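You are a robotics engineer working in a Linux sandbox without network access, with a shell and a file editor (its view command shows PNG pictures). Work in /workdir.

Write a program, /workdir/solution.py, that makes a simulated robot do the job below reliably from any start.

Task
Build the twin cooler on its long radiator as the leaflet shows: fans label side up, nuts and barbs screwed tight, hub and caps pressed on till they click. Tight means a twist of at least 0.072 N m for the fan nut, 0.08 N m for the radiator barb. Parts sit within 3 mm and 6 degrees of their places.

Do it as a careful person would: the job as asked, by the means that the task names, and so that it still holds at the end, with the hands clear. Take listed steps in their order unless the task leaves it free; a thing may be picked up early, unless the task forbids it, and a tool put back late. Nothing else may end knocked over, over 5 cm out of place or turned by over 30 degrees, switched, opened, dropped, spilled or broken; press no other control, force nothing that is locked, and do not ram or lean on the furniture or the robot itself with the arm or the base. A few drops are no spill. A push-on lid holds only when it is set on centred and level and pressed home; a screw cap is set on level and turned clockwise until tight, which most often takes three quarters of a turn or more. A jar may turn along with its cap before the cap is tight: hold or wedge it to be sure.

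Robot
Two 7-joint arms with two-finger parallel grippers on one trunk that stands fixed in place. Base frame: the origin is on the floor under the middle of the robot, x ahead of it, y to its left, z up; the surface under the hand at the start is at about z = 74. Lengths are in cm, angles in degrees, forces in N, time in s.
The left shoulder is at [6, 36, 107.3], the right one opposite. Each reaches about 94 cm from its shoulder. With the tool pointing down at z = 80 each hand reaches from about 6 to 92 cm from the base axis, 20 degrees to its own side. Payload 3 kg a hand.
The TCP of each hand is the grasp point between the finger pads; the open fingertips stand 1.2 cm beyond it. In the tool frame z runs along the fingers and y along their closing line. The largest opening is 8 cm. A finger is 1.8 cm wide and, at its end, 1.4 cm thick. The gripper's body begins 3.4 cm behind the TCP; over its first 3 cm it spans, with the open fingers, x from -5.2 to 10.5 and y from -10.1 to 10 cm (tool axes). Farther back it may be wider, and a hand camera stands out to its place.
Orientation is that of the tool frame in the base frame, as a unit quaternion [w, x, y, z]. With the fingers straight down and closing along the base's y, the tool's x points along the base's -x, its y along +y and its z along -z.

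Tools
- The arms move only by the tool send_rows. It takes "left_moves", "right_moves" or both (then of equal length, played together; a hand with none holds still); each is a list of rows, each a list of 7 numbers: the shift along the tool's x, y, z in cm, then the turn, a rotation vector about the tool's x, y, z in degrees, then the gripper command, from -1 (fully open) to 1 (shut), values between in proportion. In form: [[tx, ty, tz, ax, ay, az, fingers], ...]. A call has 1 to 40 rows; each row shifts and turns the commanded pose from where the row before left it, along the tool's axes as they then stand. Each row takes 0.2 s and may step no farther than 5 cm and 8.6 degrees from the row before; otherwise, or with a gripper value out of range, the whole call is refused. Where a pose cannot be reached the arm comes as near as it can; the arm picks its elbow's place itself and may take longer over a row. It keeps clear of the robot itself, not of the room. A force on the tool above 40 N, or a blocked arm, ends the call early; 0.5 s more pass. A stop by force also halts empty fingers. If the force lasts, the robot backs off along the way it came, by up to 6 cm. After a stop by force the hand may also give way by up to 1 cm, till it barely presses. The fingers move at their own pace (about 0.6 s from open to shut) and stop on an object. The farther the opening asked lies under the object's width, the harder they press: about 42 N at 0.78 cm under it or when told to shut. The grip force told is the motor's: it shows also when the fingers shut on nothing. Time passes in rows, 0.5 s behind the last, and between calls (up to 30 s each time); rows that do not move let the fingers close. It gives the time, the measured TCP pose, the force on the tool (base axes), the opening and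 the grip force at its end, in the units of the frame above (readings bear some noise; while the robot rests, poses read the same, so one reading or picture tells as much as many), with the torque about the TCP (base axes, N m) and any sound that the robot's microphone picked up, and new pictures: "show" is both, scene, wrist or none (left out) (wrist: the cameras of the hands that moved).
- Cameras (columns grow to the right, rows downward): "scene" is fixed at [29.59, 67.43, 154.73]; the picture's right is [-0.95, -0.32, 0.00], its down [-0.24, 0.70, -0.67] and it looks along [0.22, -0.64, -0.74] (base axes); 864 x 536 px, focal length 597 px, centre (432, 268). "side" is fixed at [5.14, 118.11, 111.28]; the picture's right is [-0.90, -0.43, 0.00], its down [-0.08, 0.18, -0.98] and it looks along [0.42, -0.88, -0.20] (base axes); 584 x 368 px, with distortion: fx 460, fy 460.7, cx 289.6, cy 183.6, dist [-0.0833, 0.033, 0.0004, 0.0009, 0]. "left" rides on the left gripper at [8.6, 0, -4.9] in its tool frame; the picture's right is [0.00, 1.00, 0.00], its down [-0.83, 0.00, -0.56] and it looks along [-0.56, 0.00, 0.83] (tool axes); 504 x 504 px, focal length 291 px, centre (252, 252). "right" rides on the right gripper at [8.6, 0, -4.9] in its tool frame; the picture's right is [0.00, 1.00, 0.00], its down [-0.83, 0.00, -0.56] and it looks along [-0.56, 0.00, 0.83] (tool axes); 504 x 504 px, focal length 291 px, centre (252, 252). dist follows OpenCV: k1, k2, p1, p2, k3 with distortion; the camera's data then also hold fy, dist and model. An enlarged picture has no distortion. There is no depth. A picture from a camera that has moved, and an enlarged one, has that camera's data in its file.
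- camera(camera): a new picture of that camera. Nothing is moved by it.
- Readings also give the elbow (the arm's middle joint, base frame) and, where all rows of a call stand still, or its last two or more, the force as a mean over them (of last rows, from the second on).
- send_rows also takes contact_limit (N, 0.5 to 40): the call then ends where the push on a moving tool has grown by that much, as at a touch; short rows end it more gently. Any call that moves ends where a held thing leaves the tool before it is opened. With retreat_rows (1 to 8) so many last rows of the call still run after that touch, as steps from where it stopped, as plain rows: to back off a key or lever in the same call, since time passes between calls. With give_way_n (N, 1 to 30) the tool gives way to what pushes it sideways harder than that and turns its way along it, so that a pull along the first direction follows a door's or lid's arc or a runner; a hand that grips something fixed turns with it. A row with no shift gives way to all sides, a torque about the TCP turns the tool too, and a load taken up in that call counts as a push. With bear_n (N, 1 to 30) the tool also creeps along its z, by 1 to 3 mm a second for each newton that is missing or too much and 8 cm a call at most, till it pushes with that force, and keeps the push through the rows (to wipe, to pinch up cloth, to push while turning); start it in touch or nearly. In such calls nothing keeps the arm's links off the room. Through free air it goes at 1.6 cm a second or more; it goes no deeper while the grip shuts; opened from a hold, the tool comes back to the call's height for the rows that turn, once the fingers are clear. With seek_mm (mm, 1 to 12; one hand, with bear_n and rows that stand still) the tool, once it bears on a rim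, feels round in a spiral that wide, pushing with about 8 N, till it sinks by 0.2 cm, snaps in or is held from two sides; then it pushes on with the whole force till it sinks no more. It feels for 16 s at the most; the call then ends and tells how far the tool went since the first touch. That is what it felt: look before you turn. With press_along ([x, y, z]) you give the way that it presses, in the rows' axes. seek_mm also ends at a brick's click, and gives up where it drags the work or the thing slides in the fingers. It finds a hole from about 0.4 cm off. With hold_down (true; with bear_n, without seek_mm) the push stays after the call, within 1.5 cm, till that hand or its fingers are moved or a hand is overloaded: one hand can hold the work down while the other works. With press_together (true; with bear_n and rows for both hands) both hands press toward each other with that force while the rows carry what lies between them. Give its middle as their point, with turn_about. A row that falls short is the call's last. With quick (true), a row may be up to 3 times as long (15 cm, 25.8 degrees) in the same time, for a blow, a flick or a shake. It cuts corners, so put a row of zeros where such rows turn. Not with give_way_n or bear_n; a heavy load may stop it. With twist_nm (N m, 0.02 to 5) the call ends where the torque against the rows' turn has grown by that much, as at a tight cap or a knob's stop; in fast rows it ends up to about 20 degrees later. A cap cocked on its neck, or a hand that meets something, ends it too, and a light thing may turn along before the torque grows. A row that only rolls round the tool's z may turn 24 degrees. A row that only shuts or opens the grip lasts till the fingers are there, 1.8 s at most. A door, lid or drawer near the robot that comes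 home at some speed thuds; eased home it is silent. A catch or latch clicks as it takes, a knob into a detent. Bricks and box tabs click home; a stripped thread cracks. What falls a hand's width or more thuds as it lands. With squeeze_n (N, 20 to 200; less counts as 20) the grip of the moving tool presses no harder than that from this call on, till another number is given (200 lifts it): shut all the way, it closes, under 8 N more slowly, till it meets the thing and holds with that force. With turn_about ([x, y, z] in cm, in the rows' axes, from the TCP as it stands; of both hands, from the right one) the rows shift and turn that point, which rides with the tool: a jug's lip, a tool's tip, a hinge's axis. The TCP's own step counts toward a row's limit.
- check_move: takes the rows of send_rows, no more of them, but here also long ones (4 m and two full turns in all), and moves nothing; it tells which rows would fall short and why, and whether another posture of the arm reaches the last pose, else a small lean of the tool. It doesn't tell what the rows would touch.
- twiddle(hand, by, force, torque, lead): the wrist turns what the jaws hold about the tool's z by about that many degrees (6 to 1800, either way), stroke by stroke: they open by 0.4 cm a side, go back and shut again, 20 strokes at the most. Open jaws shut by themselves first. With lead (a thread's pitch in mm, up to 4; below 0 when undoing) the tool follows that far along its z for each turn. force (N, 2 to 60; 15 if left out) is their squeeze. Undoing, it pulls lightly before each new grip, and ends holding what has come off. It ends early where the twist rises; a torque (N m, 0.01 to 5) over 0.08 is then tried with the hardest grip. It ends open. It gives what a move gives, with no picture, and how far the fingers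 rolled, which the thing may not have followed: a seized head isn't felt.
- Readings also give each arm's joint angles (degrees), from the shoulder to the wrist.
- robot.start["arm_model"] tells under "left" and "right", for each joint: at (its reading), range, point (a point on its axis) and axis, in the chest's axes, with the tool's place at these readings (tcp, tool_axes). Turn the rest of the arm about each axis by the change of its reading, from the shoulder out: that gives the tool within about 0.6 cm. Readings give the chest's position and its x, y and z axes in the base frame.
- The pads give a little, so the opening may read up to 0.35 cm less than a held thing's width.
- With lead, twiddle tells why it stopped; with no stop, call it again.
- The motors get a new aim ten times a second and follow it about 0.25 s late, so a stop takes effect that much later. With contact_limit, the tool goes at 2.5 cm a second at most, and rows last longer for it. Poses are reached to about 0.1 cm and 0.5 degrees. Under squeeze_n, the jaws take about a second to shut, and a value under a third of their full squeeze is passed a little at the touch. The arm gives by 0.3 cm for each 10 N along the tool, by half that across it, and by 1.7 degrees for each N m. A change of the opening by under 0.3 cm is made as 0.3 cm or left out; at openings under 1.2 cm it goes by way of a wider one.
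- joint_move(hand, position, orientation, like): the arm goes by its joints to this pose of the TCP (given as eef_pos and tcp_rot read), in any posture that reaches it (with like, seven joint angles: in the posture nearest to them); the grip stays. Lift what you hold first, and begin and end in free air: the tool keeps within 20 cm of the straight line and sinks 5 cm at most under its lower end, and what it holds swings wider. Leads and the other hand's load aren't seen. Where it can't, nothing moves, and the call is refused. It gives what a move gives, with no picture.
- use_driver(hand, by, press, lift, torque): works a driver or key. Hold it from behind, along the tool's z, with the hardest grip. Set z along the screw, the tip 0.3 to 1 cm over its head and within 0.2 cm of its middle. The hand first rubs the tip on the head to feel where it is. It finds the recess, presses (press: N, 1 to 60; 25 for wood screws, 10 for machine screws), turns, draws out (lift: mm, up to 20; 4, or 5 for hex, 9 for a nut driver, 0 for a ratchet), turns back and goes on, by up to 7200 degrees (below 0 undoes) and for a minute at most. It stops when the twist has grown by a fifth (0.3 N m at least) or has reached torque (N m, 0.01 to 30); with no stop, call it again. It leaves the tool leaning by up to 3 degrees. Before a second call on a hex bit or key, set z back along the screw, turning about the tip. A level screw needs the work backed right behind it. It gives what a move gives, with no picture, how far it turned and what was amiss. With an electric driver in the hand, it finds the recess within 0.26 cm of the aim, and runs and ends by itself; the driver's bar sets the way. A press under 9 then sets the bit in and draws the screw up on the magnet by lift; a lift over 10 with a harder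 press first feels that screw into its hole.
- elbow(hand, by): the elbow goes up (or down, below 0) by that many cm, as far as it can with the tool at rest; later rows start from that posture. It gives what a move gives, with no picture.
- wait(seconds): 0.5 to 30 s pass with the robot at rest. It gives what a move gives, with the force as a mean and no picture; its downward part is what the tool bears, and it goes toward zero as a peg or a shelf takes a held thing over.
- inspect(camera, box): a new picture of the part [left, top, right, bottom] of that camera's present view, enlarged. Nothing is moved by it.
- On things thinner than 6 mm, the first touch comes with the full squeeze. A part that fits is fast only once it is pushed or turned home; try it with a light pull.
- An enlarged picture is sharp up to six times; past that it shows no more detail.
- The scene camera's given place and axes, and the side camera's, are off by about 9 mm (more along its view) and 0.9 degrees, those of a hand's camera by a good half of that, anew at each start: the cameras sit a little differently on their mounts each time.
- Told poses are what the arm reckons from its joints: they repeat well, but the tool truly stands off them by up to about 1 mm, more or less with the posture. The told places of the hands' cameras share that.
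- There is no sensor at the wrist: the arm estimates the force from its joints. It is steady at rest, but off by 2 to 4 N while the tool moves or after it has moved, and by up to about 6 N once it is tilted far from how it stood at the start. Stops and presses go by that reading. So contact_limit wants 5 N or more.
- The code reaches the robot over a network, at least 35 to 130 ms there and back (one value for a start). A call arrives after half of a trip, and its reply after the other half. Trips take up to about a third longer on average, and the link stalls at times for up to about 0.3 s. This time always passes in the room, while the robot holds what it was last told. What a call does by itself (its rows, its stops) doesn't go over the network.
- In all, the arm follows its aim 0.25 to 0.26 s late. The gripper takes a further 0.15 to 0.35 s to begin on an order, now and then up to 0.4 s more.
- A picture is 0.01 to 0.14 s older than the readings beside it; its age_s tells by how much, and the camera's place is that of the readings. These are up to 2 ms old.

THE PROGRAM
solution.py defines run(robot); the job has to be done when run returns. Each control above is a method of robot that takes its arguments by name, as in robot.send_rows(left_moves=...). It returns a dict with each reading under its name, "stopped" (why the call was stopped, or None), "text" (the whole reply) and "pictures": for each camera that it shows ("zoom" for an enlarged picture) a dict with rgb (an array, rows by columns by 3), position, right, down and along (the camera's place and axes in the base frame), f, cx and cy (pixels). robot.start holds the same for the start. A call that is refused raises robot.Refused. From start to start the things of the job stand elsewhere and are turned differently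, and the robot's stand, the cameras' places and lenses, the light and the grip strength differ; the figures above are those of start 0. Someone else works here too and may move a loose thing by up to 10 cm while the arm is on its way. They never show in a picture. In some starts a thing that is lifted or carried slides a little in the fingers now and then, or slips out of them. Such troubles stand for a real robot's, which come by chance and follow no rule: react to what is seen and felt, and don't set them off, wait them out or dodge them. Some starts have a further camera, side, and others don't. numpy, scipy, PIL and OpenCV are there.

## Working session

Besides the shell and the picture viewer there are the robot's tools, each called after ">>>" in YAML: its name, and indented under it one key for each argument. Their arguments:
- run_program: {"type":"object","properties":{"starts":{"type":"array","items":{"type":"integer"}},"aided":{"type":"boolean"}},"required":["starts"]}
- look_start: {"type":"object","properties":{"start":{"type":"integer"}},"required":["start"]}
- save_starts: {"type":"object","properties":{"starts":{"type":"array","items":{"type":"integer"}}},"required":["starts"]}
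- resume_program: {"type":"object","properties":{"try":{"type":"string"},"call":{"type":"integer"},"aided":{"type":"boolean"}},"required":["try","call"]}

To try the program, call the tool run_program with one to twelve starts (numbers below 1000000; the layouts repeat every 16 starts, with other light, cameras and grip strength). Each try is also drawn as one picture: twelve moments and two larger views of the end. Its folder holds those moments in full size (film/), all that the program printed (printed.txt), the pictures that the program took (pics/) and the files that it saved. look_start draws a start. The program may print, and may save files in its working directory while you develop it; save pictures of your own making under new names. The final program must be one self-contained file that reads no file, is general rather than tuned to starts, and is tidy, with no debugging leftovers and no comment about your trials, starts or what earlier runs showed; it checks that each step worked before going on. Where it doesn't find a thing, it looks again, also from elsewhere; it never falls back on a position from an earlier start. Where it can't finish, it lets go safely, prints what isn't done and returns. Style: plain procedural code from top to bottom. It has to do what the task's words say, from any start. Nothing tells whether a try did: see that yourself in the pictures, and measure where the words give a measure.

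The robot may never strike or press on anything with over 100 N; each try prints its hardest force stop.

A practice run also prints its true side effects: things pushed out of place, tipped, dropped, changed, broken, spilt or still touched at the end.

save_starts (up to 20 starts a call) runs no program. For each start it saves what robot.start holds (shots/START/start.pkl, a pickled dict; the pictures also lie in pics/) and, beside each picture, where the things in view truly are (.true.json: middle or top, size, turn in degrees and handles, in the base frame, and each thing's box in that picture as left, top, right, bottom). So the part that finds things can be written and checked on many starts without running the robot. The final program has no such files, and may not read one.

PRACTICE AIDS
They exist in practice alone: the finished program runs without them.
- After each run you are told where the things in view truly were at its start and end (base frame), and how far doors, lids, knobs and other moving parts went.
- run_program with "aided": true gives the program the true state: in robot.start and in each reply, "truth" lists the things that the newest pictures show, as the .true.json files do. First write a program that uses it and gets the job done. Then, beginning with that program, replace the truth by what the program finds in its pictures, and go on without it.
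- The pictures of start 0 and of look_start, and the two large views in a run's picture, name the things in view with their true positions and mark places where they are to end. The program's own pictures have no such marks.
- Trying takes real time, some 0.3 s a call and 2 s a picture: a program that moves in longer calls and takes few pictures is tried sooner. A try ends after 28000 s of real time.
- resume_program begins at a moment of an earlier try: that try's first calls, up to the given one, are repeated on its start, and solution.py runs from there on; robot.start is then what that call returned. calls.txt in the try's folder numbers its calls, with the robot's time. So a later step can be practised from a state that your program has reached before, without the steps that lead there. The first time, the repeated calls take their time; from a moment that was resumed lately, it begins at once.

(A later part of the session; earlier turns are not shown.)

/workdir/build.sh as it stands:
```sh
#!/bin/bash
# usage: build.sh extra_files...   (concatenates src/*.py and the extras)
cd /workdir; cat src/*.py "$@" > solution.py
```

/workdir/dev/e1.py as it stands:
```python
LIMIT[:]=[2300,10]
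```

```bash
cd /workdir && cat src/e_room.py
```

```text
# ---------------------------------------------------------------- reach and clearance

CELL = 0.2
CRUISE = TABLE + 9.2
FOLDED = np.array([25, -10, 0, 138, 0, 52, 0])
PARKING = {"left": (27, 48, 112, 30, 0, 0), "right": (29, -37, 112, 0, 0, 0)}
GRID_ORIGIN, GRID_SIZE = np.array([-20.0, -110.0]), (750, 1000)


FINGER_POINTS = np.vstack([skin(piece, 0.3) for piece in finger_pieces(0.2)])
BODY_POINTS = np.vstack([skin(piece, 1.0) for piece in (
    solid(np.vstack([corners((-2.0, 2.0), (-10.2, 10.2), (-3.4,)), corners((-2.9, 2.9), (-10.3, 10.3), (-6, -11))])),
    block((-5.2, -2.5), (-4, 4), (-8.2, -4.4)),
    solid([(x, y, z) for x, z in ((9.4, -4.8), (10.7, -6.8), (7.3, -6.2), (8.6, -8.5), (2, -11), (2, -8)) for y in (-2.3, 2.3)]),
    block((-3.5, 3.5), (-9, 9), (-16, -11)),
    barrel([(4.5, -10.7), (5.0, -16), (5.5, -26)], count=16))])
BALL = unit(corners(*[(-1, -0.4, 0.4, 1)] * 3))


def arm_chain(hand, angles):
    """For rows of joint angles: the joints' points and axes, and the tool's poses."""
    model = job.arms[hand].model
    turn, shift, points, axes = Rotation.identity(len(angles)), np.zeros((len(angles), 3)), [], []
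    for point, axis, change in zip(model.point, model.axis, np.radians(angles - model.at).T):
        points.append(turn.apply(point) + shift)
        axes.append(turn.apply(unit(axis)))
        joint = Rotation.from_rotvec(axes[-1] * change[:, None])
        turn, shift = joint * turn, joint.apply(shift - points[-1]) + points[-1]
    tools = np.tile(np.eye(4), (len(angles), 1, 1))
    tools[:, :3, :3], tools[:, :3, 3] = turn.as_matrix() @ model.tool_axes.T, turn.apply(model.tcp) + shift + job.chest
    return np.stack(points, 1) + job.chest, np.stack(axes, 1), tools


def shoulder(hand):
    return job.arms[hand].model.point[0] + job.chest


def middle_yaw(hand, point):
    """The yaw at which the last joint is in the middle of its range."""
    return bearing((np.asarray(point)[..., :2] - shoulder(hand)[:2]).T) + (-45 if hand == "left" else 45)


def unwound(hand, stance):
    stance = np.array(stance, float)
    middle = middle_yaw(hand, stance)
    stance[..., 3] = middle + wrap(stance[..., 3] - middle)
    return stance


def elbow_limit():
    """The least y at which an elbow keeps off the wall."""
    return -39.0 if job.corner is None else job.corner[1, 3] + 14.2


def postures(hand, stances):
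    """How awkward some stances are (infinite if out of reach), and their joint angles.

    The elbow is straight up, or swung in as far as the wall needs."""
    model, side = job.arms[hand].model, -1 if hand == "left" else 1
    goals, swing = tool_pose(stances), middle_yaw(hand, stances) - 45 * side
    angles, cramped = np.tile([0.0, 10, 0, 110, 0, 60, 0], (len(stances), 1)), np.zeros(len(stances), bool)
    angles[:, 0], angles[:, 6] = side * swing, side * (swing - stances[:, 3])
    low, high = (model.range + [7, -7]).T
    low[[2, 3, 5]], high[2:4] = (-70, 36, 12), (70, 171)
    for step in range(20):
        points, axes, tools = arm_chain(hand, angles)
        intrusion = elbow_limit() - points[:, 3, 1]
        cramped = intrusion > 0 if step == 10 else cramped
        if step > 10 and not cramped.any():
            break
        turns = Rotation.from_matrix(goals[:, :3, :3] @ tools[:, :3, :3].transpose(0, 2, 1)).as_rotvec()
        miss = np.column_stack([(goals - tools)[:, :3, 3] / 30, turns, np.where(cramped, intrusion / 10, -np.radians(angles[:, 2]))])
        swivel = np.where(cramped[:, None], np.cross(axes, points[:, 3, None] - points)[..., 1] * (np.arange(7) < 3) / 10, np.eye(7)[2])
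        rates = np.dstack([np.cross(axes, tools[:, None, :3, 3] - points) / 30, axes, swivel])
        change = np.linalg.solve(rates @ rates.transpose(0, 2, 1) + 0.003 * np.eye(7), rates @ miss[..., None])[..., 0]
        angles = np.clip(angles + np.clip(np.degrees(change), -30, 30), low, high)
    costs = np.maximum(0, 1 - np.minimum(angles - low, high - angles) / 25)[:, [1, 3, 4, 5, 6]].sum(1)
    costs += np.abs(angles[:, [2, 4]]).sum(1) / 120 + np.maximum(0, 66 - angles[:, 3]) / 14
    return np.where(length(miss * [1, 1, 1, 1, 1, 1, 0.1]) < 0.004, costs, np.inf), angles


def place_of(part):
    return job.radiator @ part.seat if part.seat is not None else part.frame


def cells(points):
    index = np.round((points[..., :2] - GRID_ORIGIN) / CELL).astype(int)
    return np.clip(index[..., 0], 0, GRID_SIZE[0] - 1), np.clip(index[..., 1], 0, GRID_SIZE[1] - 1)


def pile(heights, piece, frame):
    """Raises a height map to the top of a convex piece."""
    points = carry(frame, piece.points)
    rows, columns = cells(points)
    mask = np.zeros((np.ptp(rows) + 1, np.ptp(columns) + 1), np.uint8)
    cv2.fillConvexPoly(mask, cv2.convexHull(np.column_stack([columns - columns.min(), rows - rows.min()]).astype(np.int32)), 1)
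    index = np.argwhere(mask) + [rows.min(), columns.min()]
    planes = piece.planes @ inverse(frame)
    planes = planes[planes[:, 2] > 0.2]
    tops = -((index * CELL + GRID_ORIGIN) @ planes[:, :2].T + planes[:, 3]) / planes[:, 2]
    heights[tuple(index.T)] = np.maximum(heights[tuple(index.T)], tops.min(1, initial=points[:, 2].max()))


def widened(heights, by):
    size = 2 * round(by / CELL) + 1
    return cv2.dilate(heights, cv2.getStructuringElement(cv2.MORPH_ELLIPSE, (size, size)))


def ground(*but):
    """The heights of all that is known to stand on the table, as they are and with two margins round them."""
    heights = np.full(GRID_SIZE, TABLE, np.float32)
    things = [(part.kind.bulk, place_of(part)) for part in job.parts if not any(part is other for other in but)]
    for pieces, frame in [(RADIATOR.bulk, job.radiator)] + things + job.fixtures:
        for piece in pieces if frame is not None else ():
            pile(heights, piece, frame)
    return Record(bare=heights, near=widened(heights, 0.2), wide=widened(heights, 0.8))


def grounded(points):
    """The points, moved up or down onto the table or the broad thing that lies there."""
    things = [(RADIATOR.bulk[:5], job.radiator)] + [(pieces[:1], frame) for pieces, frame in job.fixtures[2:]]
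    things += [(part.kind.bulk, place_of(part)) for part in job.parts if part.kind.period == 90]
    feet, far = np.reshape(points, (-1, 3)) * [1, 1, 0] + TABLE * UP, 5000
    hits = [first_hits(piece, carry(inverse(frame), feet.mean(0) + far * UP), carry(inverse(frame), feet))
            for pieces, frame in things if frame is not None for piece in pieces]
    return (feet + np.outer(1 - np.minimum(np.min(hits, 0), 1), far * UP)).reshape(np.shape(points))


def headroom(heights, frames, points):
    """For each pose, the least height of its points over a height map."""
    points = points @ frames[:, :3, :3].transpose(0, 2, 1) + frames[:, None, :3, 3]
    return (points[..., 2] - heights[cells(points)]).min(1)


def spread_fingers(width):
    """The fingers' points at an opening, or at each of some openings."""
    return FINGER_POINTS + np.sign(FINGER_POINTS) * [0, 1, 0] * (np.asarray(width)[..., None, None] / 2 - 0.1)


def hand_clear(frames, width, floor, gap, load=None):
    """Which of some tool poses keep the hand off all things.

    gap: the least height of the fingers, and of the load (points in the tool frame), over what is under them."""
    widths, chosen = np.broadcast_to(width, len(frames)), np.arange(len(frames))
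    tests = [lambda some: headroom(floor.wide, frames[some], BODY_POINTS[::16]) > 0.35,
             lambda some: headroom(floor.near, frames[some], spread_fingers(widths[some])) > gap,
             lambda some: headroom(floor.wide, frames[some], BODY_POINTS) > 0.35]
    if load is not None:
        tests.append(lambda some: headroom(floor.wide, frames[some], load) > gap)
    for test in tests:
        chosen = np.concatenate([some[test(some)] for some in np.array_split(chosen, len(chosen) // 100 + 1)])
    return np.isin(np.arange(len(frames)), chosen)


def forearm_clear(hand, angles, floor):
    """Which of some postures keep the forearm, which bulges inward at the wrist, off all things."""
    points, axes, _ = arm_chain(hand, angles)
    line = points[:, 4, None] + np.array([0, 0.25, 0.5, 1])[:, None] * (points[:, 3] - points[:, 4])[:, None]
    bulge = line[:, :2] + (-6 if hand == "left" else 6) * axes[:, 5, None]
    rim = (np.hstack([line, bulge])[:, :, None] + 7 * BALL).reshape(len(angles), -1, 3)
    return (rim[..., 2] > floor.wide[cells(rim)]).all(1)


def apart(stances, other):
    return length((stances - other) * [1, 1, 1, 0.05, 0.05, 0])


def strain(hand, stances, width, floor, gap=0.02):
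    """How awkward each stance is; infinite where it is out of reach, by the other arm, or the arm would touch something."""
    stances = np.asarray(stances, float).reshape(-1, 6)
    frames, costs = tool_pose(stances), np.full(len(stances), np.inf)
    ends = frames[:, None, :3, 3] - np.array([0, 18])[:, None] * frames[:, None, :3, 2]
    own, across = (length((ends - shoulder(side))[..., :2]).min(1) for side in (hand, other_hand(hand)))
    chosen = np.flatnonzero((length(stances[:, :3] - shoulder(hand)) < 100) & (across > 38))
    chosen = chosen[hand_clear(frames[chosen], np.broadcast_to(width, len(stances))[chosen], floor, gap)]
    if len(chosen):
        awkward, angles = postures(hand, stances[chosen])
        costs[chosen] = np.where(forearm_clear(hand, angles, floor), awkward, np.inf)
    snags = sum(apart(stances, snag.stance) < snag.size for snag in job.snags if snag.hand == hand)
    return costs + np.maximum(0, 48 - across) / 8 + np.maximum(0, own - across - 12) / 8 + 3 * snags


def load_of(hand):
    part = job.arms[hand].held
    return None if part is None else carry(part.grip, part.kind.skin)


def outer_points(hand):
    """Points on the hand and its load, in the tool frame."""
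    return np.vstack([BODY_POINTS, *spread_fingers([0.2, 8])] + ([] if job.arms[hand].held is None else [load_of(hand)]))


def cruising(hand, stance, height=CRUISE):
    """The stance, raised till the hand and its load are above a height."""
    return raised(stance, max(0, height - stance[2] - (outer_points(hand) @ tool_pose(stance)[2, :3]).min()))


def routes(hand, goal):
    """Ways to get over a goal, the plainest first: a stance straight above the hand, one over the goal, and postures.

    The roundabout ones draw the arm in, turn the wrist there, and reach out again."""
    start, ends = job.arms[hand].stance, []
    for height in (0.3, 2, 4, 7, 11, 17, 24, 29):
        up, over = cruising(hand, start, CRUISE + height), unwound(hand, cruising(hand, goal, CRUISE + height))
        costs, (first, middle, last) = postures(hand, unwound(hand, [up, raised((up + over) / 2, 2), over]))
        if up[2] < start[2] + 0.01 or not np.isfinite(costs[0]):
            up, first = (ends[-1][0], ends[-1][2]) if ends else (start, joints_now(hand))
        if np.isfinite(costs[2]):
            ends.append((up, over, first, last))
            if height < 10:
                yield up, over, [first, last]
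                yield from [(up, over, [first, middle, last])] if np.isfinite(costs[1]) else []
    for share in (0, 0.3, 0.6, 1):
        for up, over, first, last in ends:
            for turn in (0, -20, 20) if share else (0,):
                pulls = [share * (FOLDED + [turn, 0, 0, 0, 0, 0, end[6]] - end) for end in (first, last)]
                yield up, over, [first, first + pulls[0], last + pulls[1], last] if share else [first, last]


def swings_clear(hand, angles, width, floor):
    """Whether the arm, going evenly from posture to posture, keeps high over the table and off all things."""
    way = np.vstack([np.linspace(first, last, int(np.abs(last - first).max() / 2) + 2) for first, last in zip(angles, angles[1:])])
    points, _, tools = arm_chain(hand, way)
    lowest = (tools[:, 2, :3] @ outer_points(hand).T).min(1) + tools[:, 2, 3]
    return lowest.min() > CRUISE - 0.2 and points[:, 3, 1].min() > min(elbow_limit() - 1, points[0, 3, 1] - 0.2) \
        and hand_clear(tools, width, floor, 0.6, load_of(hand)).all() and forearm_clear(hand, way, floor).all()


def swing(hand, angles, stance=None):
    """Moves the arm by its joints to a posture, which may be that of a stance. Tells whether the robot took the call."""
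    arm = job.arms[hand]
    if stance is None:
        stance = stance_of(arm_chain(hand, angles[None])[2][0], wound_yaw(hand, angles))
    x, y, z, w = Rotation.from_matrix(tool_pose(stance)[:3, :3]).as_quat().tolist()
    try:
        reply = call("joint_move", hand=hand, position=stance[:3].tolist(), orientation=[w, x, y, z], like=angles.tolist())
    except job.robot.Refused as refusal:
        trace("REFUSED", hand, stance, angles, str(refusal)[:200])
        return False
    arm.stance, arm.command = stance, tool_pose(stance)
    if np.abs(joints_now(hand) - angles).max() > 15:
        trace("posture off", joints_now(hand) - angles, angles)
    arrive(hand, reply)
    settle(hand, reply)
    return True


def travel(hand, goal, width=None):
    """Takes the hand through free air to a stance, once the other one is out of the way."""
    if not job.arms[other_hand(hand)].parked:
        park(other_hand(hand))
    job.arms[hand].parked = False
    go_round(hand, goal, width)


def go_round(hand, goal, width):
    """Rises straight up, swings over the goal, high enough for wherever the radiator may be, and sinks straight down."""
    arm, floor, goal = job.arms[hand], ground(), unwound(hand, goal)
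    ways = (way for way in routes(hand, goal) if swings_clear(hand, way[2], max(opening(hand), width or 0), floor))
    for _, (up, over, angles) in zip(range(5), ways):
        if apart(raised(arm.stance, up[2] - arm.stance[2]), up) < 2:
            if up[2] > arm.stance[2] + 0.01:
                glide(hand, up, width=width)
            if all(swing(hand, posture) for posture in angles[1:-1]) and swing(hand, angles[-1], over):
                break
    else:
        job.snags.append(Record(hand=hand, stance=goal, size=6))
        raise Setback(f"there is no free way for the {hand} hand")
    low = cruising(hand, goal)[2] > goal[2] + 0.01
    if arm.stance[2] > goal[2] + 0.01 or (width is not None and arm.fingers != 1 - width / 4):
        glide(hand, goal, width=width, **({"contact_limit": 12} if low else {}))


def feel_way(hand, stance, **options):
    """Moves to a stance. As a contact limit may also trip in free air, it goes on from an early stop while it gets farther."""
    for _ in range(4):
        before = tool_now(hand)[:3, 3]
        reply = move(hand, stance, **options)
        if "as much as was asked" not in (reply["stopped"] or ""):
            break
        reply["arrived"] = length(tool_now(hand)[:3, 3] - stance[:3]) < 0.4
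        if reply["arrived"] or length(tool_now(hand)[:3, 3] - before) < 0.4:
            break
    return reply


def glide(hand, stance, **options):
    """A move through what should be free air."""
    settle(hand, feel_way(hand, stance, **options))


def settle(hand, reply):
    """Checks a move through free air. What it missed its aim by is allowed for in the next one."""
    arm = job.arms[hand]
    check_hold(hand)
    if not reply["arrived"]:
        job.stale = job.stale or bool(reply["stopped"])
        raise Setback(f"the {hand} hand was stopped on its way")
    miss = inverse(arm.command) @ tool_now(hand)
    arm.command = arm.command @ pose(0.4 * miss[:3, 3], 0.4 * turn_of(miss))


def check_hold(hand):
    arm = job.arms[hand]
    if arm.held is not None and opening(hand) < max(0.06, arm.held_width - 0.55):
        part, arm.held = arm.held, None
        part.last_seen = middle_of(part.kind, tool_now(hand) @ part.grip)
        raise Setback(f"the {part.kind.name} slipped out")


def park(hand):
    go_round(hand, np.array(PARKING[hand], float), None)
    job.arms[hand].parked = True
```

```bash
cd /workdir && echo 'LIMIT[:]=[2300,16]' > dev/e1.py && ./build.sh dev/x_common.py dev/e1.py && python3 -c "import ast;ast.parse(open('solution.py').read())" && python3 -m pyflakes solution.py 2>/dev/null | head -20; rm -rf src_run027; cp -r src src_run027; df -h /workdir | tail -1
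```

```text
/dev/vda        252G  7.8G   74G  10% /
```

>>> run_program:
  starts: [144,146,147,148,149,150,151,152,154,155,158,159]

```text
start 144: the program ran to its end; ended at 2561 s after 1330 calls; force stops 0; side effects: none; picture: runs/027_start144/film.png
truly, at the start (base frame, cm): long radiator middle [65.5, -8.8, 77.7], turned 85.0 degrees; fan shroud middle [44.3, 0.3, 74.5], turned -93.0 degrees; radiator fan middle [60.9, 17.4, 75.2], turned -116.0 degrees; finger guard middle [42.8, 14.4, 74.7], turned -90.0 degrees; fan shroud middle [44.7, -13.7, 74.5], turned -91.0 degrees; radiator fan middle [60.3, -33.3, 75.2], turned -90.0 degrees; finger guard middle [45.0, -31.9, 74.7], turned -85.0 degrees; radiator barb middle [76.8, -45.9, 75.0], turned -64.0 degrees; radiator barb middle [40.3, -49.4, 75.0], turned 165.0 degrees; fan hub middle [76.3, 35.1, 74.8], turned 88.0 degrees; fan nut middle [37.5, 24.7, 74.8], turned -51.0 degrees; fan nut middle [36.0, 34.3, 74.8], turned -175.0 degrees; fan nut middle [53.4, 33.7, 74.8], turned 62.0 degrees; fan nut middle [35.0, 2.3, 74.8], turned 173.0 degrees; stud cap middle [41.5, -41.0, 74.6], turned 123.0 degrees; stud cap middle [47.0, -50.3, 74.6], turned -30.0 degrees
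truly, at the end (base frame, cm): long radiator middle [65.6, -8.3, 77.7], turned 86.0 degrees; fan shroud middle [65.1, -14.9, 77.5], turned -95.0 degrees; radiator fan middle [66.0, -2.9, 79.2], turned -95.0 degrees; finger guard middle [65.1, -14.8, 81.2], turned 175.0 degrees; fan shroud middle [66.0, -2.9, 77.5], turned -95.0 degrees; radiator fan middle [65.1, -14.9, 79.2], turned -5.0 degrees; finger guard middle [66.0, -2.9, 81.2], turned -95.0 degrees; radiator barb middle [69.2, 5.2, 78.7], turned -29.0 degrees; radiator barb middle [64.0, 5.7, 78.7], turned 80.0 degrees; fan hub middle [64.5, -22.4, 78.0], turned 85.0 degrees; fan nut middle [71.6, 1.9, 81.5], turned -65.0 degrees; fan nut middle [61.2, 2.7, 81.5], turned -85.0 degrees; fan nut middle [59.4, -19.7, 81.5], turned -36.0 degrees; fan nut middle [69.9, -20.5, 81.5], turned -24.0 degrees; stud cap middle [60.2, -9.2, 81.5], turned 140.0 degrees; stud cap middle [70.8, -8.6, 81.5], turned -145.0 degrees

start 146: the program ran to its end; ended at 2662 s after 1454 calls; force stops 0; side effects: none; picture: runs/027_start146/film.png
truly, at the start (base frame, cm): long radiator middle [49.5, -3.5, 77.7], turned -90.0 degrees; fan shroud middle [33.5, 2.7, 74.5], turned -119.0 degrees; radiator fan middle [52.1, 20.9, 75.2], turned 25.0 degrees; finger guard middle [34.7, 22.2, 74.7], turned -92.0 degrees; fan shroud middle [34.2, -23.7, 74.5], turned -90.0 degrees; radiator fan middle [67.7, -41.2, 75.2], turned 175.0 degrees; finger guard middle [49.0, -26.7, 74.7], turned -180.0 degrees; radiator barb middle [39.8, -34.8, 75.0], turned 170.0 degrees; radiator barb middle [53.9, -49.4, 75.0], turned -168.0 degrees; fan hub middle [50.1, 32.8, 75.2], turned -30.0 degrees; fan nut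 middle [43.6, 33.9, 75.2], turned 150.0 degrees; fan nut middle [28.9, 35.5, 74.8], turned 46.0 degrees; fan nut middle [63.0, 28.7, 74.8], turned 133.0 degrees; fan nut middle [68.3, 21.3, 74.8], turned -163.0 degrees; stud cap middle [34.7, -35.4, 74.6], turned 68.0 degrees; stud cap middle [60.0, -29.6, 74.6], turned -177.0 degrees
truly, at the end (base frame, cm): long radiator middle [49.9, -2.5, 77.7], turned -94.0 degrees; fan shroud middle [50.4, 4.1, 77.5], turned 86.0 degrees; radiator fan middle [50.4, 4.1, 79.2], turned 86.0 degrees; finger guard middle [49.6, -7.9, 81.2], turned -93.0 degrees; fan shroud middle [49.7, -7.9, 77.5], turned 176.0 degrees; radiator fan middle [49.6, -7.9, 79.2], turned -93.0 degrees; finger guard middle [50.4, 4.1, 81.2], turned -94.0 degrees; radiator barb middle [46.5, -16.1, 78.7], turned -29.0 degrees; radiator barb middle [51.7, -16.4, 78.7], turned 121.0 degrees; fan hub middle [50.8, 11.6, 78.0], turned 86.0 degrees; fan nut middle [44.0, -12.8, 81.5], turned 68.0 degrees; fan nut middle [54.5, -13.4, 81.5], turned 26.0 degrees; fan nut middle [45.5, 9.7, 81.5], turned 122.0 degrees; fan nut middle [55.9, 9.0, 81.5], turned -66.0 degrees; stud cap middle [44.8, -0.8, 81.5], turned 164.0 degrees; stud cap middle [55.3, -1.5, 81.5], turned -36.0 degrees

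start 147: the program ran to its end; ended at 2583 s after 1331 calls; force stops 0; side effects: none; picture: runs/027_start147/film.png
truly, at the start (base frame, cm): long radiator middle [54.4, -2.8, 77.7], turned -97.0 degrees; fan shroud middle [37.5, 3.2, 74.5], turned -93.0 degrees; radiator fan middle [55.3, 22.0, 75.2], turned -95.0 degrees; finger guard middle [36.5, 21.3, 74.7], turned -63.0 degrees; fan shroud middle [36.9, -11.1, 74.5], turned -87.0 degrees; radiator fan middle [56.4, -26.8, 75.2], turned -179.0 degrees; finger guard middle [37.1, -28.0, 74.7], turned 32.0 degrees; radiator barb middle [55.6, -47.4, 75.0], turned 6.0 degrees; radiator barb middle [68.2, -43.4, 75.0], turned 85.0 degrees; fan hub middle [47.9, 39.0, 74.8], turned 98.0 degrees; fan nut middle [70.6, 18.4, 74.8], turned -6.0 degrees; fan nut middle [70.1, 25.6, 74.8], turned -179.0 degrees; fan nut middle [59.1, 32.9, 75.2], turned -83.0 degrees; fan nut middle [55.2, 39.4, 74.8], turned -138.0 degrees; stud cap middle [39.6, -39.4, 75.0], turned 12.0 degrees; stud cap middle [39.6, -46.7, 74.6], turned 33.0 degrees
truly, at the end (base frame, cm): long radiator middle [54.4, -2.8, 77.7], turned -97.0 degrees; fan shroud middle [55.1, 3.7, 77.5], turned -97.0 degrees; radiator fan middle [55.1, 3.7, 79.2], turned 173.0 degrees; finger guard middle [55.1, 3.7, 81.2], turned -7.0 degrees; fan shroud middle [53.7, -8.1, 77.5], turned 173.0 degrees; radiator fan middle [53.7, -8.1, 79.2], turned 173.0 degrees; finger guard middle [53.7, -8.1, 81.2], turned -97.0 degrees; radiator barb middle [55.3, -16.8, 78.7], turned 146.0 degrees; radiator barb middle [50.1, -16.2, 78.7], turned -95.0 degrees; fan hub middle [56.1, 11.2, 78.0], turned -97.0 degrees; fan nut middle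 [50.6, 9.6, 81.5], turned 150.0 degrees; fan nut middle [58.3, -14.0, 81.5], turned -22.0 degrees; fan nut middle [61.0, 8.3, 81.5], turned 60.0 degrees; fan nut middle [47.9, -12.7, 81.5], turned 16.0 degrees; stud cap middle [49.3, -0.8, 81.5], turned -133.0 degrees; stud cap middle [59.6, -3.6, 81.5], turned -168.0 degrees

start 148: the program ran to its end; ended at 2471 s after 1293 calls; force stops 0; side effects: none; picture: runs/027_start148/film.png
truly, at the start (base frame, cm): long radiator middle [64.9, -8.5, 77.7], turned -90.0 degrees; fan shroud middle [49.4, -2.0, 74.5], turned -82.0 degrees; radiator fan middle [63.8, 17.8, 75.2], turned -84.0 degrees; finger guard middle [47.7, 15.0, 74.7], turned -3.0 degrees; fan shroud middle [51.3, -16.6, 74.5], turned -90.0 degrees; radiator fan middle [72.4, -33.7, 75.2], turned -178.0 degrees; finger guard middle [56.6, -33.2, 74.7], turned -81.0 degrees; radiator barb middle [88.5, -42.5, 75.0], turned 132.0 degrees; radiator barb middle [82.1, -41.1, 75.0], turned 162.0 degrees; fan hub middle [67.7, 33.2, 74.8], turned -85.0 degrees; fan nut middle [58.4, 32.8, 74.8], turned 14.0 degrees; fan nut middle [53.0, 23.8, 74.8], turned 9.0 degrees; fan nut middle [75.7, 29.0, 74.8], turned -1.0 degrees; fan nut middle [75.9, 8.2, 74.8], turned -151.0 degrees; stud cap middle [66.0, -49.4, 74.6], turned -65.0 degrees; stud cap middle [75.3, -17.8, 74.6], turned 109.0 degrees
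truly, at the end (base frame, cm): long radiator middle [64.7, -8.6, 77.7], turned -90.0 degrees; fan shroud middle [64.7, -2.0, 77.5], turned -180.0 degrees; radiator fan middle [64.7, -2.0, 79.2], turned -180.0 degrees; finger guard middle [64.7, -2.0, 81.2], turned 0.0 degrees; fan shroud middle [64.8, -14.0, 77.5], turned 90.0 degrees; radiator fan middle [64.8, -14.0, 79.2], turned -180.0 degrees; finger guard middle [64.8, -14.0, 81.2], turned -180.0 degrees; radiator barb middle [62.2, -22.4, 78.7], turned -35.0 degrees; radiator barb middle [67.4, -22.4, 78.7], turned -171.0 degrees; fan hub middle [64.7, 5.5, 78.0], turned 90.0 degrees; fan nut middle [59.5, -19.3, 81.5], turned -14.0 degrees; fan nut middle [70.0, -19.2, 81.5], turned -4.0 degrees; fan nut middle [69.9, 3.3, 81.5], turned -110.0 degrees; fan nut middle [59.4, 3.2, 81.5], turned 68.0 degrees; stud cap middle [59.5, -7.3, 81.5], turned 88.0 degrees; stud cap middle [59.5, -8.8, 81.5], turned -106.0 degrees

start 149: the program ran to its end; ended at 2528 s after 1324 calls; force stops 0; side effects: none; picture: runs/027_start149/film.png
truly, at the start (base frame, cm): long radiator middle [57.6, -14.2, 77.7], turned -92.0 degrees; fan shroud middle [40.6, -4.9, 74.5], turned -83.0 degrees; radiator fan middle [53.2, 12.4, 75.2], turned -84.0 degrees; finger guard middle [36.8, 13.8, 74.7], turned 10.0 degrees; fan shroud middle [39.8, -24.6, 74.5], turned 86.0 degrees; radiator fan middle [60.3, -39.5, 75.2], turned -49.0 degrees; finger guard middle [38.3, -39.3, 74.7], turned -82.0 degrees; radiator barb middle [81.1, -45.0, 75.0], turned -80.0 degrees; radiator barb middle [69.3, -57.8, 75.0], turned -71.0 degrees; fan hub middle [76.8, 13.7, 74.8], turned -133.0 degrees; fan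 nut middle [30.7, -6.9, 74.8], turned -7.0 degrees; fan nut middle [63.6, 11.2, 74.8], turned -140.0 degrees; fan nut middle [75.6, 6.4, 74.8], turned 146.0 degrees; fan nut middle [39.7, 30.1, 74.8], turned 9.0 degrees; stud cap middle [68.7, -50.5, 74.6], turned 64.0 degrees; stud cap middle [50.1, -58.8, 74.6], turned 81.0 degrees
truly, at the end (base frame, cm): long radiator middle [57.2, -14.4, 77.7], turned -92.0 degrees; fan shroud middle [57.4, -7.7, 77.5], turned 178.0 degrees; radiator fan middle [57.5, -7.7, 79.2], turned -2.0 degrees; finger guard middle [57.4, -7.7, 81.2], turned -2.0 degrees; fan shroud middle [57.0, -19.8, 77.5], turned 178.0 degrees; radiator fan middle [57.0, -19.7, 79.2], turned -2.0 degrees; finger guard middle [57.1, -19.7, 81.2], turned -92.0 degrees; radiator barb middle [59.3, -28.2, 78.7], turned -124.0 degrees; radiator barb middle [54.1, -28.1, 78.7], turned -8.0 degrees; fan hub middle [57.7, -0.3, 78.0], turned -92.0 degrees; fan nut middle [62.9, -2.7, 81.5], turned 55.0 degrees; fan nut middle [52.4, -2.3, 81.5], turned -81.0 degrees; fan nut middle [51.6, -24.8, 81.5], turned 109.0 degrees; fan nut middle [62.1, -25.2, 81.5], turned 59.0 degrees; stud cap middle [62.4, -14.7, 81.5], turned 155.0 degrees; stud cap middle [62.5, -13.2, 81.5], turned -170.0 degrees

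start 150: the program ran to its end; ended at 465 s after 241 calls; force stops 0; side effects: none; picture: runs/027_start150/film.png
truly, at the start (base frame, cm): long radiator middle [52.0, -4.5, 77.7], turned -90.0 degrees; fan shroud middle [37.2, 4.0, 74.5], turned -93.0 degrees; radiator fan middle [51.3, 19.5, 75.2], turned -90.0 degrees; finger guard middle [32.0, 19.2, 74.7], turned -3.0 degrees; fan shroud middle [33.5, -12.6, 74.5], turned -131.0 degrees; radiator fan middle [48.1, -29.0, 75.2], turned -89.0 degrees; finger guard middle [32.3, -29.5, 74.7], turned -180.0 degrees; radiator barb middle [68.7, -36.2, 75.0], turned -11.0 degrees; radiator barb middle [62.4, -26.8, 75.0], turned 117.0 degrees; fan hub middle [62.2, 14.1, 74.8], turned -171.0 degrees; fan nut middle [29.3, 35.9, 74.8], turned -99.0 degrees; fan nut middle [33.9, 29.6, 74.8], turned 174.0 degrees; fan nut middle [44.3, 42.7, 74.8], turned -57.0 degrees; fan nut middle [51.3, 38.9, 74.8], turned 59.0 degrees; stud cap middle [59.3, -48.4, 74.6], turned 81.0 degrees; stud cap middle [37.0, -48.0, 74.6], turned 13.0 degrees
truly, at the end (base frame, cm): long radiator middle [52.0, -4.6, 77.7], turned -90.0 degrees; fan shroud middle [37.2, 4.0, 74.5], turned -93.0 degrees; radiator fan middle [51.3, 19.5, 75.2], turned -90.0 degrees; finger guard middle [32.0, 19.2, 74.7], turned -3.0 degrees; fan shroud middle [33.5, -12.6, 74.5], turned -131.0 degrees; radiator fan middle [48.1, -29.0, 75.2], turned -89.0 degrees; finger guard middle [32.3, -29.5, 74.7], turned -180.0 degrees; radiator barb middle [67.9, -36.3, 75.4], turned -81.0 degrees; radiator barb middle [49.3, -18.4, 78.7], turned -24.0 degrees; fan hub middle [62.2, 14.1, 74.8], turned -171.0 degrees; fan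 nut middle [29.3, 35.9, 74.8], turned -99.0 degrees; fan nut middle [33.9, 29.6, 74.8], turned 174.0 degrees; fan nut middle [44.3, 42.7, 74.8], turned -57.0 degrees; fan nut middle [51.3, 38.9, 74.8], turned 59.0 degrees; stud cap middle [59.3, -48.4, 74.6], turned 81.0 degrees; stud cap middle [37.0, -48.0, 74.6], turned 13.0 degrees
Not done: 1 of 2 of the barbs not fitted.
Not done: 1 of 1 of the hubs not fitted.
Not done: 2 of 2 of the shrouds not fitted.
Not done: 2 of 2 of the fans not fitted.
Not done: 2 of 2 of the guards not fitted.
Not done: 4 of 4 of the nuts not fitted.
Not done: 4 of 4 of the caps not fitted.

start 151: the program ran to its end; ended at 2887 s after 1536 calls; force stops 0; side effects: none; picture: runs/027_start151/film.png
truly, at the start (base frame, cm): long radiator middle [65.6, -20.6, 77.7], turned -90.0 degrees; fan shroud middle [48.3, -11.3, 74.5], turned -92.0 degrees; radiator fan middle [69.7, 3.3, 75.2], turned 171.0 degrees; finger guard middle [47.2, 4.0, 74.7], turned -6.0 degrees; fan shroud middle [47.6, -25.5, 74.5], turned -90.0 degrees; radiator fan middle [88.7, -56.0, 75.2], turned 109.0 degrees; finger guard middle [50.4, -45.1, 74.7], turned -113.0 degrees; radiator barb middle [48.7, -63.7, 75.0], turned -127.0 degrees; radiator barb middle [43.6, -58.9, 75.0], turned 159.0 degrees; fan hub middle [89.2, 15.7, 74.8], turned -172.0 degrees; fan nut middle [57.6, 18.8, 75.2], turned 82.0 degrees; fan nut middle [77.1, 24.2, 74.8], turned 152.0 degrees; fan nut middle [77.4, 13.0, 74.8], turned -121.0 degrees; fan nut middle [50.8, 23.4, 74.8], turned -134.0 degrees; stud cap middle [53.9, -60.1, 74.6], turned -15.0 degrees; stud cap middle [77.2, -31.1, 74.6], turned -159.0 degrees
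truly, at the end (base frame, cm): long radiator middle [65.5, -20.1, 77.7], turned -91.0 degrees; fan shroud middle [65.6, -13.6, 77.5], turned -1.0 degrees; radiator fan middle [65.6, -13.6, 79.2], turned 89.0 degrees; finger guard middle [65.6, -13.6, 81.2], turned -91.0 degrees; fan shroud middle [65.4, -25.6, 77.5], turned -91.0 degrees; radiator fan middle [65.4, -25.6, 79.2], turned 179.0 degrees; finger guard middle [65.4, -25.6, 81.2], turned 179.0 degrees; radiator barb middle [62.6, -33.9, 78.7], turned 58.0 degrees; radiator barb middle [67.8, -34.0, 78.7], turned -120.0 degrees; fan hub middle [65.8, -6.0, 78.0], turned -91.0 degrees; fan nut middle [71.0, -8.4, 81.5], turned -134.0 degrees; fan nut middle [70.5, -30.9, 81.5], turned -33.0 degrees; fan nut middle [60.5, -8.2, 81.5], turned 38.0 degrees; fan nut middle [60.0, -30.7, 81.5], turned 119.0 degrees; stud cap middle [60.3, -20.2, 81.5], turned 102.0 degrees; stud cap middle [70.8, -18.9, 81.5], turned -162.0 degrees

start 152: the program ran to its end; ended at 188 s after 108 calls; force stops 1, the hardest at 40 N; side effects: none; picture: runs/027_start152/film.png
truly, at the start (base frame, cm): long radiator middle [54.5, -18.5, 77.7], turned -90.0 degrees; fan shroud middle [37.9, -10.0, 74.5], turned 74.0 degrees; radiator fan middle [58.1, 5.2, 75.2], turned 88.0 degrees; finger guard middle [37.4, 7.3, 74.7], turned -97.0 degrees; fan shroud middle [39.1, -26.6, 74.5], turned -96.0 degrees; radiator fan middle [57.8, -42.8, 75.2], turned -21.0 degrees; finger guard middle [41.3, -43.0, 74.7], turned -94.0 degrees; radiator barb middle [31.8, -59.0, 75.0], turned -29.0 degrees; radiator barb middle [52.9, -61.3, 75.0], turned 154.0 degrees; fan hub middle [63.8, 21.6, 75.0],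 turned 90.0 degrees; fan nut middle [70.8, 13.9, 74.8], turned -19.0 degrees; fan nut middle [52.9, 16.9, 75.2], turned -152.0 degrees; fan nut middle [33.9, 15.9, 74.8], turned -80.0 degrees; fan nut middle [55.5, 24.0, 74.8], turned -50.0 degrees; stud cap middle [51.9, -51.6, 74.6], turned 39.0 degrees; stud cap middle [43.0, -62.7, 74.6], turned -46.0 degrees
truly, at the end (base frame, cm): long radiator middle [54.5, -18.5, 77.7], turned -90.0 degrees; fan shroud middle [37.9, -10.0, 74.5], turned 74.0 degrees; radiator fan middle [58.1, 5.2, 75.2], turned 88.0 degrees; finger guard middle [37.4, 7.3, 74.7], turned -97.0 degrees; fan shroud middle [39.1, -26.6, 74.5], turned -96.0 degrees; radiator fan middle [57.8, -42.8, 75.2], turned -21.0 degrees; finger guard middle [41.3, -43.0, 74.7], turned -94.0 degrees; radiator barb middle [31.8, -59.0, 75.0], turned -29.0 degrees; radiator barb middle [68.0, -58.7, 75.0], turned 82.0 degrees; fan hub middle [63.8, 21.6, 75.0], turned 90.0 degrees; fan nut middle [70.8, 13.9, 74.8], turned -19.0 degrees; fan nut middle [52.9, 16.9, 75.2], turned -152.0 degrees; fan nut middle [33.9, 15.9, 74.8], turned -80.0 degrees; fan nut middle [55.5, 24.0, 74.8], turned -50.0 degrees; stud cap middle [51.9, -51.6, 74.6], turned 39.0 degrees; stud cap middle [43.0, -62.7, 74.6], turned -46.0 degrees
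Not done: 2 of 2 of the barbs not fitted.
Not done: 1 of 1 of the hubs not fitted.
Not done: 2 of 2 of the shrouds not fitted.
Not done: 2 of 2 of the fans not fitted.
Not done: 2 of 2 of the guards not fitted.
Not done: 4 of 4 of the nuts not fitted.
Not done: 4 of 4 of the caps not fitted.

start 154: the program ran to its end; ended at 2843 s after 1487 calls; force stops 0; side effects: none; picture: runs/027_start154/film.png
truly, at the start (base frame, cm): long radiator middle [57.3, -3.3, 77.7], turned -95.0 degrees; fan shroud middle [38.5, 2.8, 74.5], turned -86.0 degrees; radiator fan middle [59.4, 22.0, 75.2], turned 32.0 degrees; finger guard middle [37.6, 19.8, 74.7], turned 165.0 degrees; fan shroud middle [37.4, -12.6, 74.5], turned -81.0 degrees; radiator fan middle [59.2, -28.7, 75.2], turned -113.0 degrees; finger guard middle [37.8, -27.6, 74.7], turned -89.0 degrees; radiator barb middle [70.8, -31.1, 75.0], turned -173.0 degrees; radiator barb middle [73.0, -41.2, 75.0], turned 92.0 degrees; fan hub middle [43.4, 38.7, 74.8], turned 87.0 degrees; fan nut middle [32.1, 35.9, 74.8], turned -96.0 degrees; fan nut middle [47.8, 25.4, 74.8], turned 45.0 degrees; fan nut middle [35.3, 31.0, 74.8], turned -85.0 degrees; fan nut middle [61.9, 33.5, 75.2], turned 41.0 degrees; stud cap middle [41.6, -47.6, 74.6], turned -137.0 degrees; stud cap middle [53.9, -45.0, 74.6], turned 113.0 degrees
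truly, at the end (base frame, cm): long radiator middle [56.6, -4.1, 77.7], turned -99.0 degrees; fan shroud middle [57.6, 2.4, 77.5], turned -99.0 degrees; radiator fan middle [57.6, 2.4, 79.2], turned 81.0 degrees; finger guard middle [57.6, 2.5, 81.2], turned -99.0 degrees; fan shroud middle [55.8, -9.5, 77.5], turned -9.0 degrees; radiator fan middle [55.8, -9.4, 79.2], turned -9.0 degrees; finger guard middle [55.8, -9.4, 81.2], turned 82.0 degrees; radiator barb middle [52.0, -17.3, 78.7], turned 169.0 degrees; radiator barb middle [57.1, -18.1, 78.7], turned 134.0 degrees; fan hub middle [58.7, 9.9, 78.0], turned -98.0 degrees; fan nut middle [60.2, -15.4, 81.5], turned 31.0 degrees; fan nut middle [63.6, 6.9, 81.5], turned -9.0 degrees; fan nut middle [49.8, -13.8, 81.5], turned 75.0 degrees; fan nut middle [53.2, 8.4, 81.5], turned 132.0 degrees; stud cap middle [51.4, -3.4, 81.5], turned -121.0 degrees; stud cap middle [51.6, -1.9, 81.5], turned 130.0 degrees

start 155: the program ran to its end; ended at 2638 s after 1377 calls; force stops 0; side effects: none; picture: runs/027_start155/film.png
truly, at the start (base frame, cm): long radiator middle [64.6, -2.5, 77.7], turned -93.0 degrees; fan shroud middle [48.8, 6.2, 74.5], turned 5.0 degrees; radiator fan middle [64.1, 21.7, 75.2], turned -84.0 degrees; finger guard middle [48.3, 21.5, 74.7], turned -79.0 degrees; fan shroud middle [49.8, -11.6, 74.5], turned -86.0 degrees; radiator fan middle [67.1, -27.7, 75.2], turned -86.0 degrees; finger guard middle [50.8, -28.3, 74.7], turned 159.0 degrees; radiator barb middle [56.6, -40.3, 75.4], turned -147.0 degrees; radiator barb middle [81.3, -40.7, 75.0], turned 28.0 degrees; fan hub middle [77.0, 13.3, 74.8], turned 3.0 degrees; fan nut middle [44.1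, 32.1, 74.8], turned 93.0 degrees; fan nut middle [74.3, 20.3, 74.8], turned -179.0 degrees; fan nut middle [72.8, 38.3, 74.8], turned 15.0 degrees; fan nut middle [75.6, 27.5, 74.8], turned -150.0 degrees; stud cap middle [60.7, -50.0, 74.6], turned -58.0 degrees; stud cap middle [52.2, -40.6, 75.0], turned 94.0 degrees
truly, at the end (base frame, cm): long radiator middle [64.2, -2.3, 77.7], turned -93.0 degrees; fan shroud middle [64.6, 4.2, 77.5], turned 87.0 degrees; radiator fan middle [64.5, 4.3, 79.2], turned 177.0 degrees; finger guard middle [64.5, 4.2, 81.2], turned -3.0 degrees; fan shroud middle [63.9, -7.8, 77.5], turned 87.0 degrees; radiator fan middle [63.9, -7.7, 79.2], turned -93.0 degrees; finger guard middle [63.9, -7.7, 81.2], turned -3.0 degrees; radiator barb middle [66.0, -16.2, 78.7], turned -134.0 degrees; radiator barb middle [60.8, -16.0, 78.7], turned 53.0 degrees; fan hub middle [64.9, 11.8, 78.0], turned 87.0 degrees; fan nut middle [68.8, -13.2, 81.5], turned -3.0 degrees; fan nut middle [58.3, -12.7, 81.5], turned 108.0 degrees; fan nut middle [70.0, 9.2, 81.5], turned -118.0 degrees; fan nut middle [59.6, 9.8, 81.5], turned 136.0 degrees; stud cap middle [69.4, -2.8, 81.5], turned 32.0 degrees; stud cap middle [69.5, -1.3, 81.5], turned -148.0 degrees

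start 158: the program ran to its end; ended at 2483 s after 1308 calls; force stops 1, the hardest at 40 N; side effects: none; picture: runs/027_start158/film.png
truly, at the start (base frame, cm): long radiator middle [63.2, -12.0, 77.7], turned -100.0 degrees; fan shroud middle [45.0, -4.1, 74.5], turned -96.0 degrees; radiator fan middle [64.3, 13.3, 75.2], turned -89.0 degrees; finger guard middle [46.2, 10.7, 74.7], turned -88.0 degrees; fan shroud middle [42.0, -20.0, 74.5], turned -88.0 degrees; radiator fan middle [60.2, -39.3, 75.2], turned -98.0 degrees; finger guard middle [43.8, -37.2, 74.7], turned -83.0 degrees; radiator barb middle [60.6, -56.7, 75.0], turned 165.0 degrees; radiator barb middle [41.8, -56.1, 75.0], turned -18.0 degrees; fan hub middle [80.6, 18.8, 74.8], turned -173.0 degrees; fan nut middle [53.5, 24.5, 75.2], turned 44.0 degrees; fan nut middle [73.4, 24.9, 74.8], turned -18.0 degrees; fan nut middle [73.6, 15.3, 74.8], turned -107.0 degrees; fan nut middle [36.9, 10.7, 74.8], turned 68.0 degrees; stud cap middle [73.9, -47.6, 74.6], turned 137.0 degrees; stud cap middle [51.5, -53.4, 74.6], turned 0.0 degrees
truly, at the end (base frame, cm): long radiator middle [62.7, -11.9, 77.7], turned -101.0 degrees; fan shroud middle [64.0, -5.4, 77.5], turned 169.0 degrees; radiator fan middle [64.0, -5.4, 79.2], turned -11.0 degrees; finger guard middle [64.0, -5.4, 81.2], turned 169.0 degrees; fan shroud middle [61.7, -17.2, 77.5], turned -11.0 degrees; radiator fan middle [61.7, -17.1, 79.2], turned 169.0 degrees; finger guard middle [61.7, -17.1, 81.2], turned -11.0 degrees; radiator barb middle [57.5, -24.9, 78.7], turned 29.0 degrees; radiator barb middle [62.6, -25.9, 78.7], turned -149.0 degrees; fan hub middle [65.4, 1.9, 78.0],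 turned -101.0 degrees; fan nut middle [70.1, -1.3, 81.5], turned -8.0 degrees; fan nut middle [65.8, -23.4, 81.5], turned 39.0 degrees; fan nut middle [59.8, 0.7, 81.5], turned 152.0 degrees; fan nut middle [55.5, -21.3, 81.5], turned -131.0 degrees; stud cap middle [68.1, -11.6, 81.5], turned 94.0 degrees; stud cap middle [67.8, -13.1, 81.5], turned 36.0 degrees

start 159: the program ran to its end; ended at 2608 s after 1339 calls; force stops 1, the hardest at 40 N; side effects: none; picture: runs/027_start159/film.png
truly, at the start (base frame, cm): long radiator middle [54.2, -4.4, 77.7], turned -85.0 degrees; fan shroud middle [33.5, 4.5, 74.5], turned -93.0 degrees; radiator fan middle [49.5, 22.7, 75.2], turned 153.0 degrees; finger guard middle [32.0, 20.4, 74.7], turned -60.0 degrees; fan shroud middle [36.1, -11.3, 74.5], turned 176.0 degrees; radiator fan middle [61.7, -30.8, 75.2], turned -21.0 degrees; finger guard middle [37.1, -26.7, 74.7], turned -98.0 degrees; radiator barb middle [26.7, -38.6, 75.0], turned 142.0 degrees; radiator barb middle [72.8, -40.0, 75.0], turned 21.0 degrees; fan hub middle [64.8, 30.1, 74.8], turned -88.0 degrees; fan nut middle [34.5, 36.8, 74.8], turned -154.0 degrees; fan nut middle [62.1, 17.4, 74.8], turned 45.0 degrees; fan nut middle [60.8, 21.7, 74.8], turned -30.0 degrees; fan nut middle [28.4, 36.7, 74.8], turned -105.0 degrees; stud cap middle [38.8, -36.7, 74.6], turned 114.0 degrees; stud cap middle [34.4, -45.7, 74.6], turned 57.0 degrees
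truly, at the end (base frame, cm): long radiator middle [54.0, -4.5, 77.7], turned -85.0 degrees; fan shroud middle [54.5, -9.9, 77.5], turned 4.0 degrees; radiator fan middle [54.5, -9.9, 79.2], turned 4.0 degrees; finger guard middle [54.4, -9.9, 81.2], turned -175.0 degrees; fan shroud middle [53.6, 2.0, 77.5], turned 5.0 degrees; radiator fan middle [53.5, 2.1, 79.2], turned -86.0 degrees; finger guard middle [53.5, 2.1, 81.2], turned -86.0 degrees; radiator barb middle [52.5, -18.5, 78.7], turned -88.0 degrees; radiator barb middle [57.7, -18.1, 78.7], turned -77.0 degrees; fan hub middle [52.9, 9.5, 78.0], turned -85.0 degrees; fan nut middle [49.6, -15.6, 81.5], turned -147.0 degrees; fan nut middle [47.9, 6.9, 81.5], turned -112.0 degrees; fan nut middle [58.3, 7.7, 81.5], turned -60.0 degrees; fan nut middle [60.1, -14.7, 81.5], turned -16.0 degrees; stud cap middle [59.3, -4.3, 81.5], turned -124.0 degrees; stud cap middle [59.2, -2.8, 81.5], turned 176.0 degrees
```

```bash
cd /workdir; cat dev/L.sh; echo; cut -c1-230 runs/027_start150/log.txt | tail -60
```

```text
#!/bin/bash
# L.sh run from to [regex]
awk -v a=$2 -v b=$3 '{n=substr($1,2)+0} n>=a&&n<=b' /workdir/runs/$1*/log.txt | grep -E "${4:-.}" | grep -vE "checkpoint${5:+|$5}" | sed -E 's/np\.(float|int)64//g; s/ +/ /g; s/\[ /[/g; s/the twist at the wrist rose to the torque asked for/TQ/; s/([0-9]\.[0-9][0-9])[0-9]+/\1/g' | cut -c1-${W:-150}

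[151] twiddle 2.389 None 2 [  -0.046   -0.045    0.283 -109.968    0.323   -0.029] 3.1
[153] twiddle 2.083 None 2 [  -0.026   -0.035    0.273 -110.13    -0.264   -0.22 ] 2.95
[155] twiddle 1.778 None 2 [  -0.016   -0.085    0.193 -110.129   -0.161    0.015] 2.97
[157] twiddle 1.472 None 2 [  -0.066    0.045    0.253 -109.483    0.014    0.162] 3.1
[159] twiddle 1.167 None 2 [  -0.046    0.005    0.133 -110.129    0.161   -0.015] 2.95
[161] twiddle 0.861 None 2 [  -0.016   -0.025    0.143 -109.968   -0.073    0.088] 2.97
[163] twiddle 0.556 None 2 [   0.024   -0.015    0.113 -110.129    0.073   -0.088] 3.1
[165] twiddle 0.25 None 2 [   0.024    0.015    0.043 -110.129   -0.      -0.   ] 2.97
[167] twiddle 0.072 the twist at the wrist rose to the torque asked for 3 [  0.014  -0.055   0.013 -89.278  -0.161  -0.015] 3.0
[169] twiddle 0.067 the twist at the wrist rose to the torque asked for 2 [ 0.034 -0.065  0.033 -4.192  0.229  0.011] 3.1
[171] checkpoint fit
[181] ends 0.483 0.316
[181] study barb 0.483 0.216 [ 68.405 -37.644  75.059] 90.028
[181] study barb 0.483 0.216 [ 68.405 -37.644  75.059] 90.028
[181] plan barb [('right', 0), ('left', 0)] right ('right', 'shift', np.int64(2), np.float64(7.51))
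[186] hover shift [ 68.604 -36.665  75.379  78.489   0.      0.   ] 0.551 [-0.004  0.006 -0.016 -0.097  0.093 -0.238]
[189] shut 1.83 2.0 [0.036 0.018 0.018]
[191] grip barb 0.55 [ 0.019 -0.001  0.002 -0.255  0.374 -0.156] 90.463
[196] grip barb 0.523 [-0.012  0.002  0.002  0.281 -0.088  0.17 ] 89.861
[197] set [ 65.925 -42.441  75.332  80.     -0.566   0.091] True [0.8, -1.2, 0.6] 89.774
[209] ends 0.525 0.315
[209] study barb 0.525 0.217 [ 65.414 -43.343  75.048] 90.042
[209] study barb 0.525 0.217 [ 65.414 -43.343  75.048] 90.042
[209] plan barb [('right', 0), ('left', 0)] right ('right', 'turn', np.int64(1), np.float64(3.81))
[214] hover turn [ 65.713 -41.65   75.513  79.983  47.      0.   ] 0.542 [-0.045 -0.005 -0.022 -0.149  0.139  1.649]
[217] shut 1.84 2.0 [ 0.051 -0.008  0.006]
[219] grip barb 0.699 [-0.032 -0.006  0.014 -0.239  1.035  0.081] 91.221
[225] grip barb 0.625 [-0.046 -0.008  0.024 -0.004  0.231  0.073] 13.473
[226] set [ 67.916 -36.455  75.878  80.    -31.     -0.006] True [1.4, 0.7, 2.0] 13.454
[228] SETBACK there is no free way for the right hand
[229] checkpoint fit
[229] SETBACK there is no free way for the right hand
[230] checkpoint fit
[230] SETBACK there is no free way for the right hand
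[231] checkpoint fit
[231] SETBACK there is no free way for the right hand
[232] checkpoint fit
[232] SETBACK there is no free way for the right hand
[233] checkpoint fit
[233] SETBACK there is no free way for the right hand
[234] checkpoint fit
[234] SETBACK there is no free way for the right hand
[235] checkpoint fit
[235] SETBACK there is no free way for the right hand
[236] checkpoint fit
[236] SETBACK there is no free way for the right hand
[237] checkpoint fit
[237] SETBACK there is no free way for the right hand
[238] checkpoint fit
[238] SETBACK there is no free way for the right hand
[239] checkpoint fit
[239] SETBACK there is no free way for the right hand
[240] SETBACK there is no free way for the right hand
Not done: 1 of 2 of the barbs not fitted.
Not done: 1 of 1 of the hubs not fitted.
Not done: 2 of 2 of the shrouds not fitted.
Not done: 2 of 2 of the fans not fitted.
Not done: 2 of 2 of the guards not fitted.
Not done: 4 of 4 of the nuts not fitted.
Not done: 4 of 4 of the caps not fitted.
```

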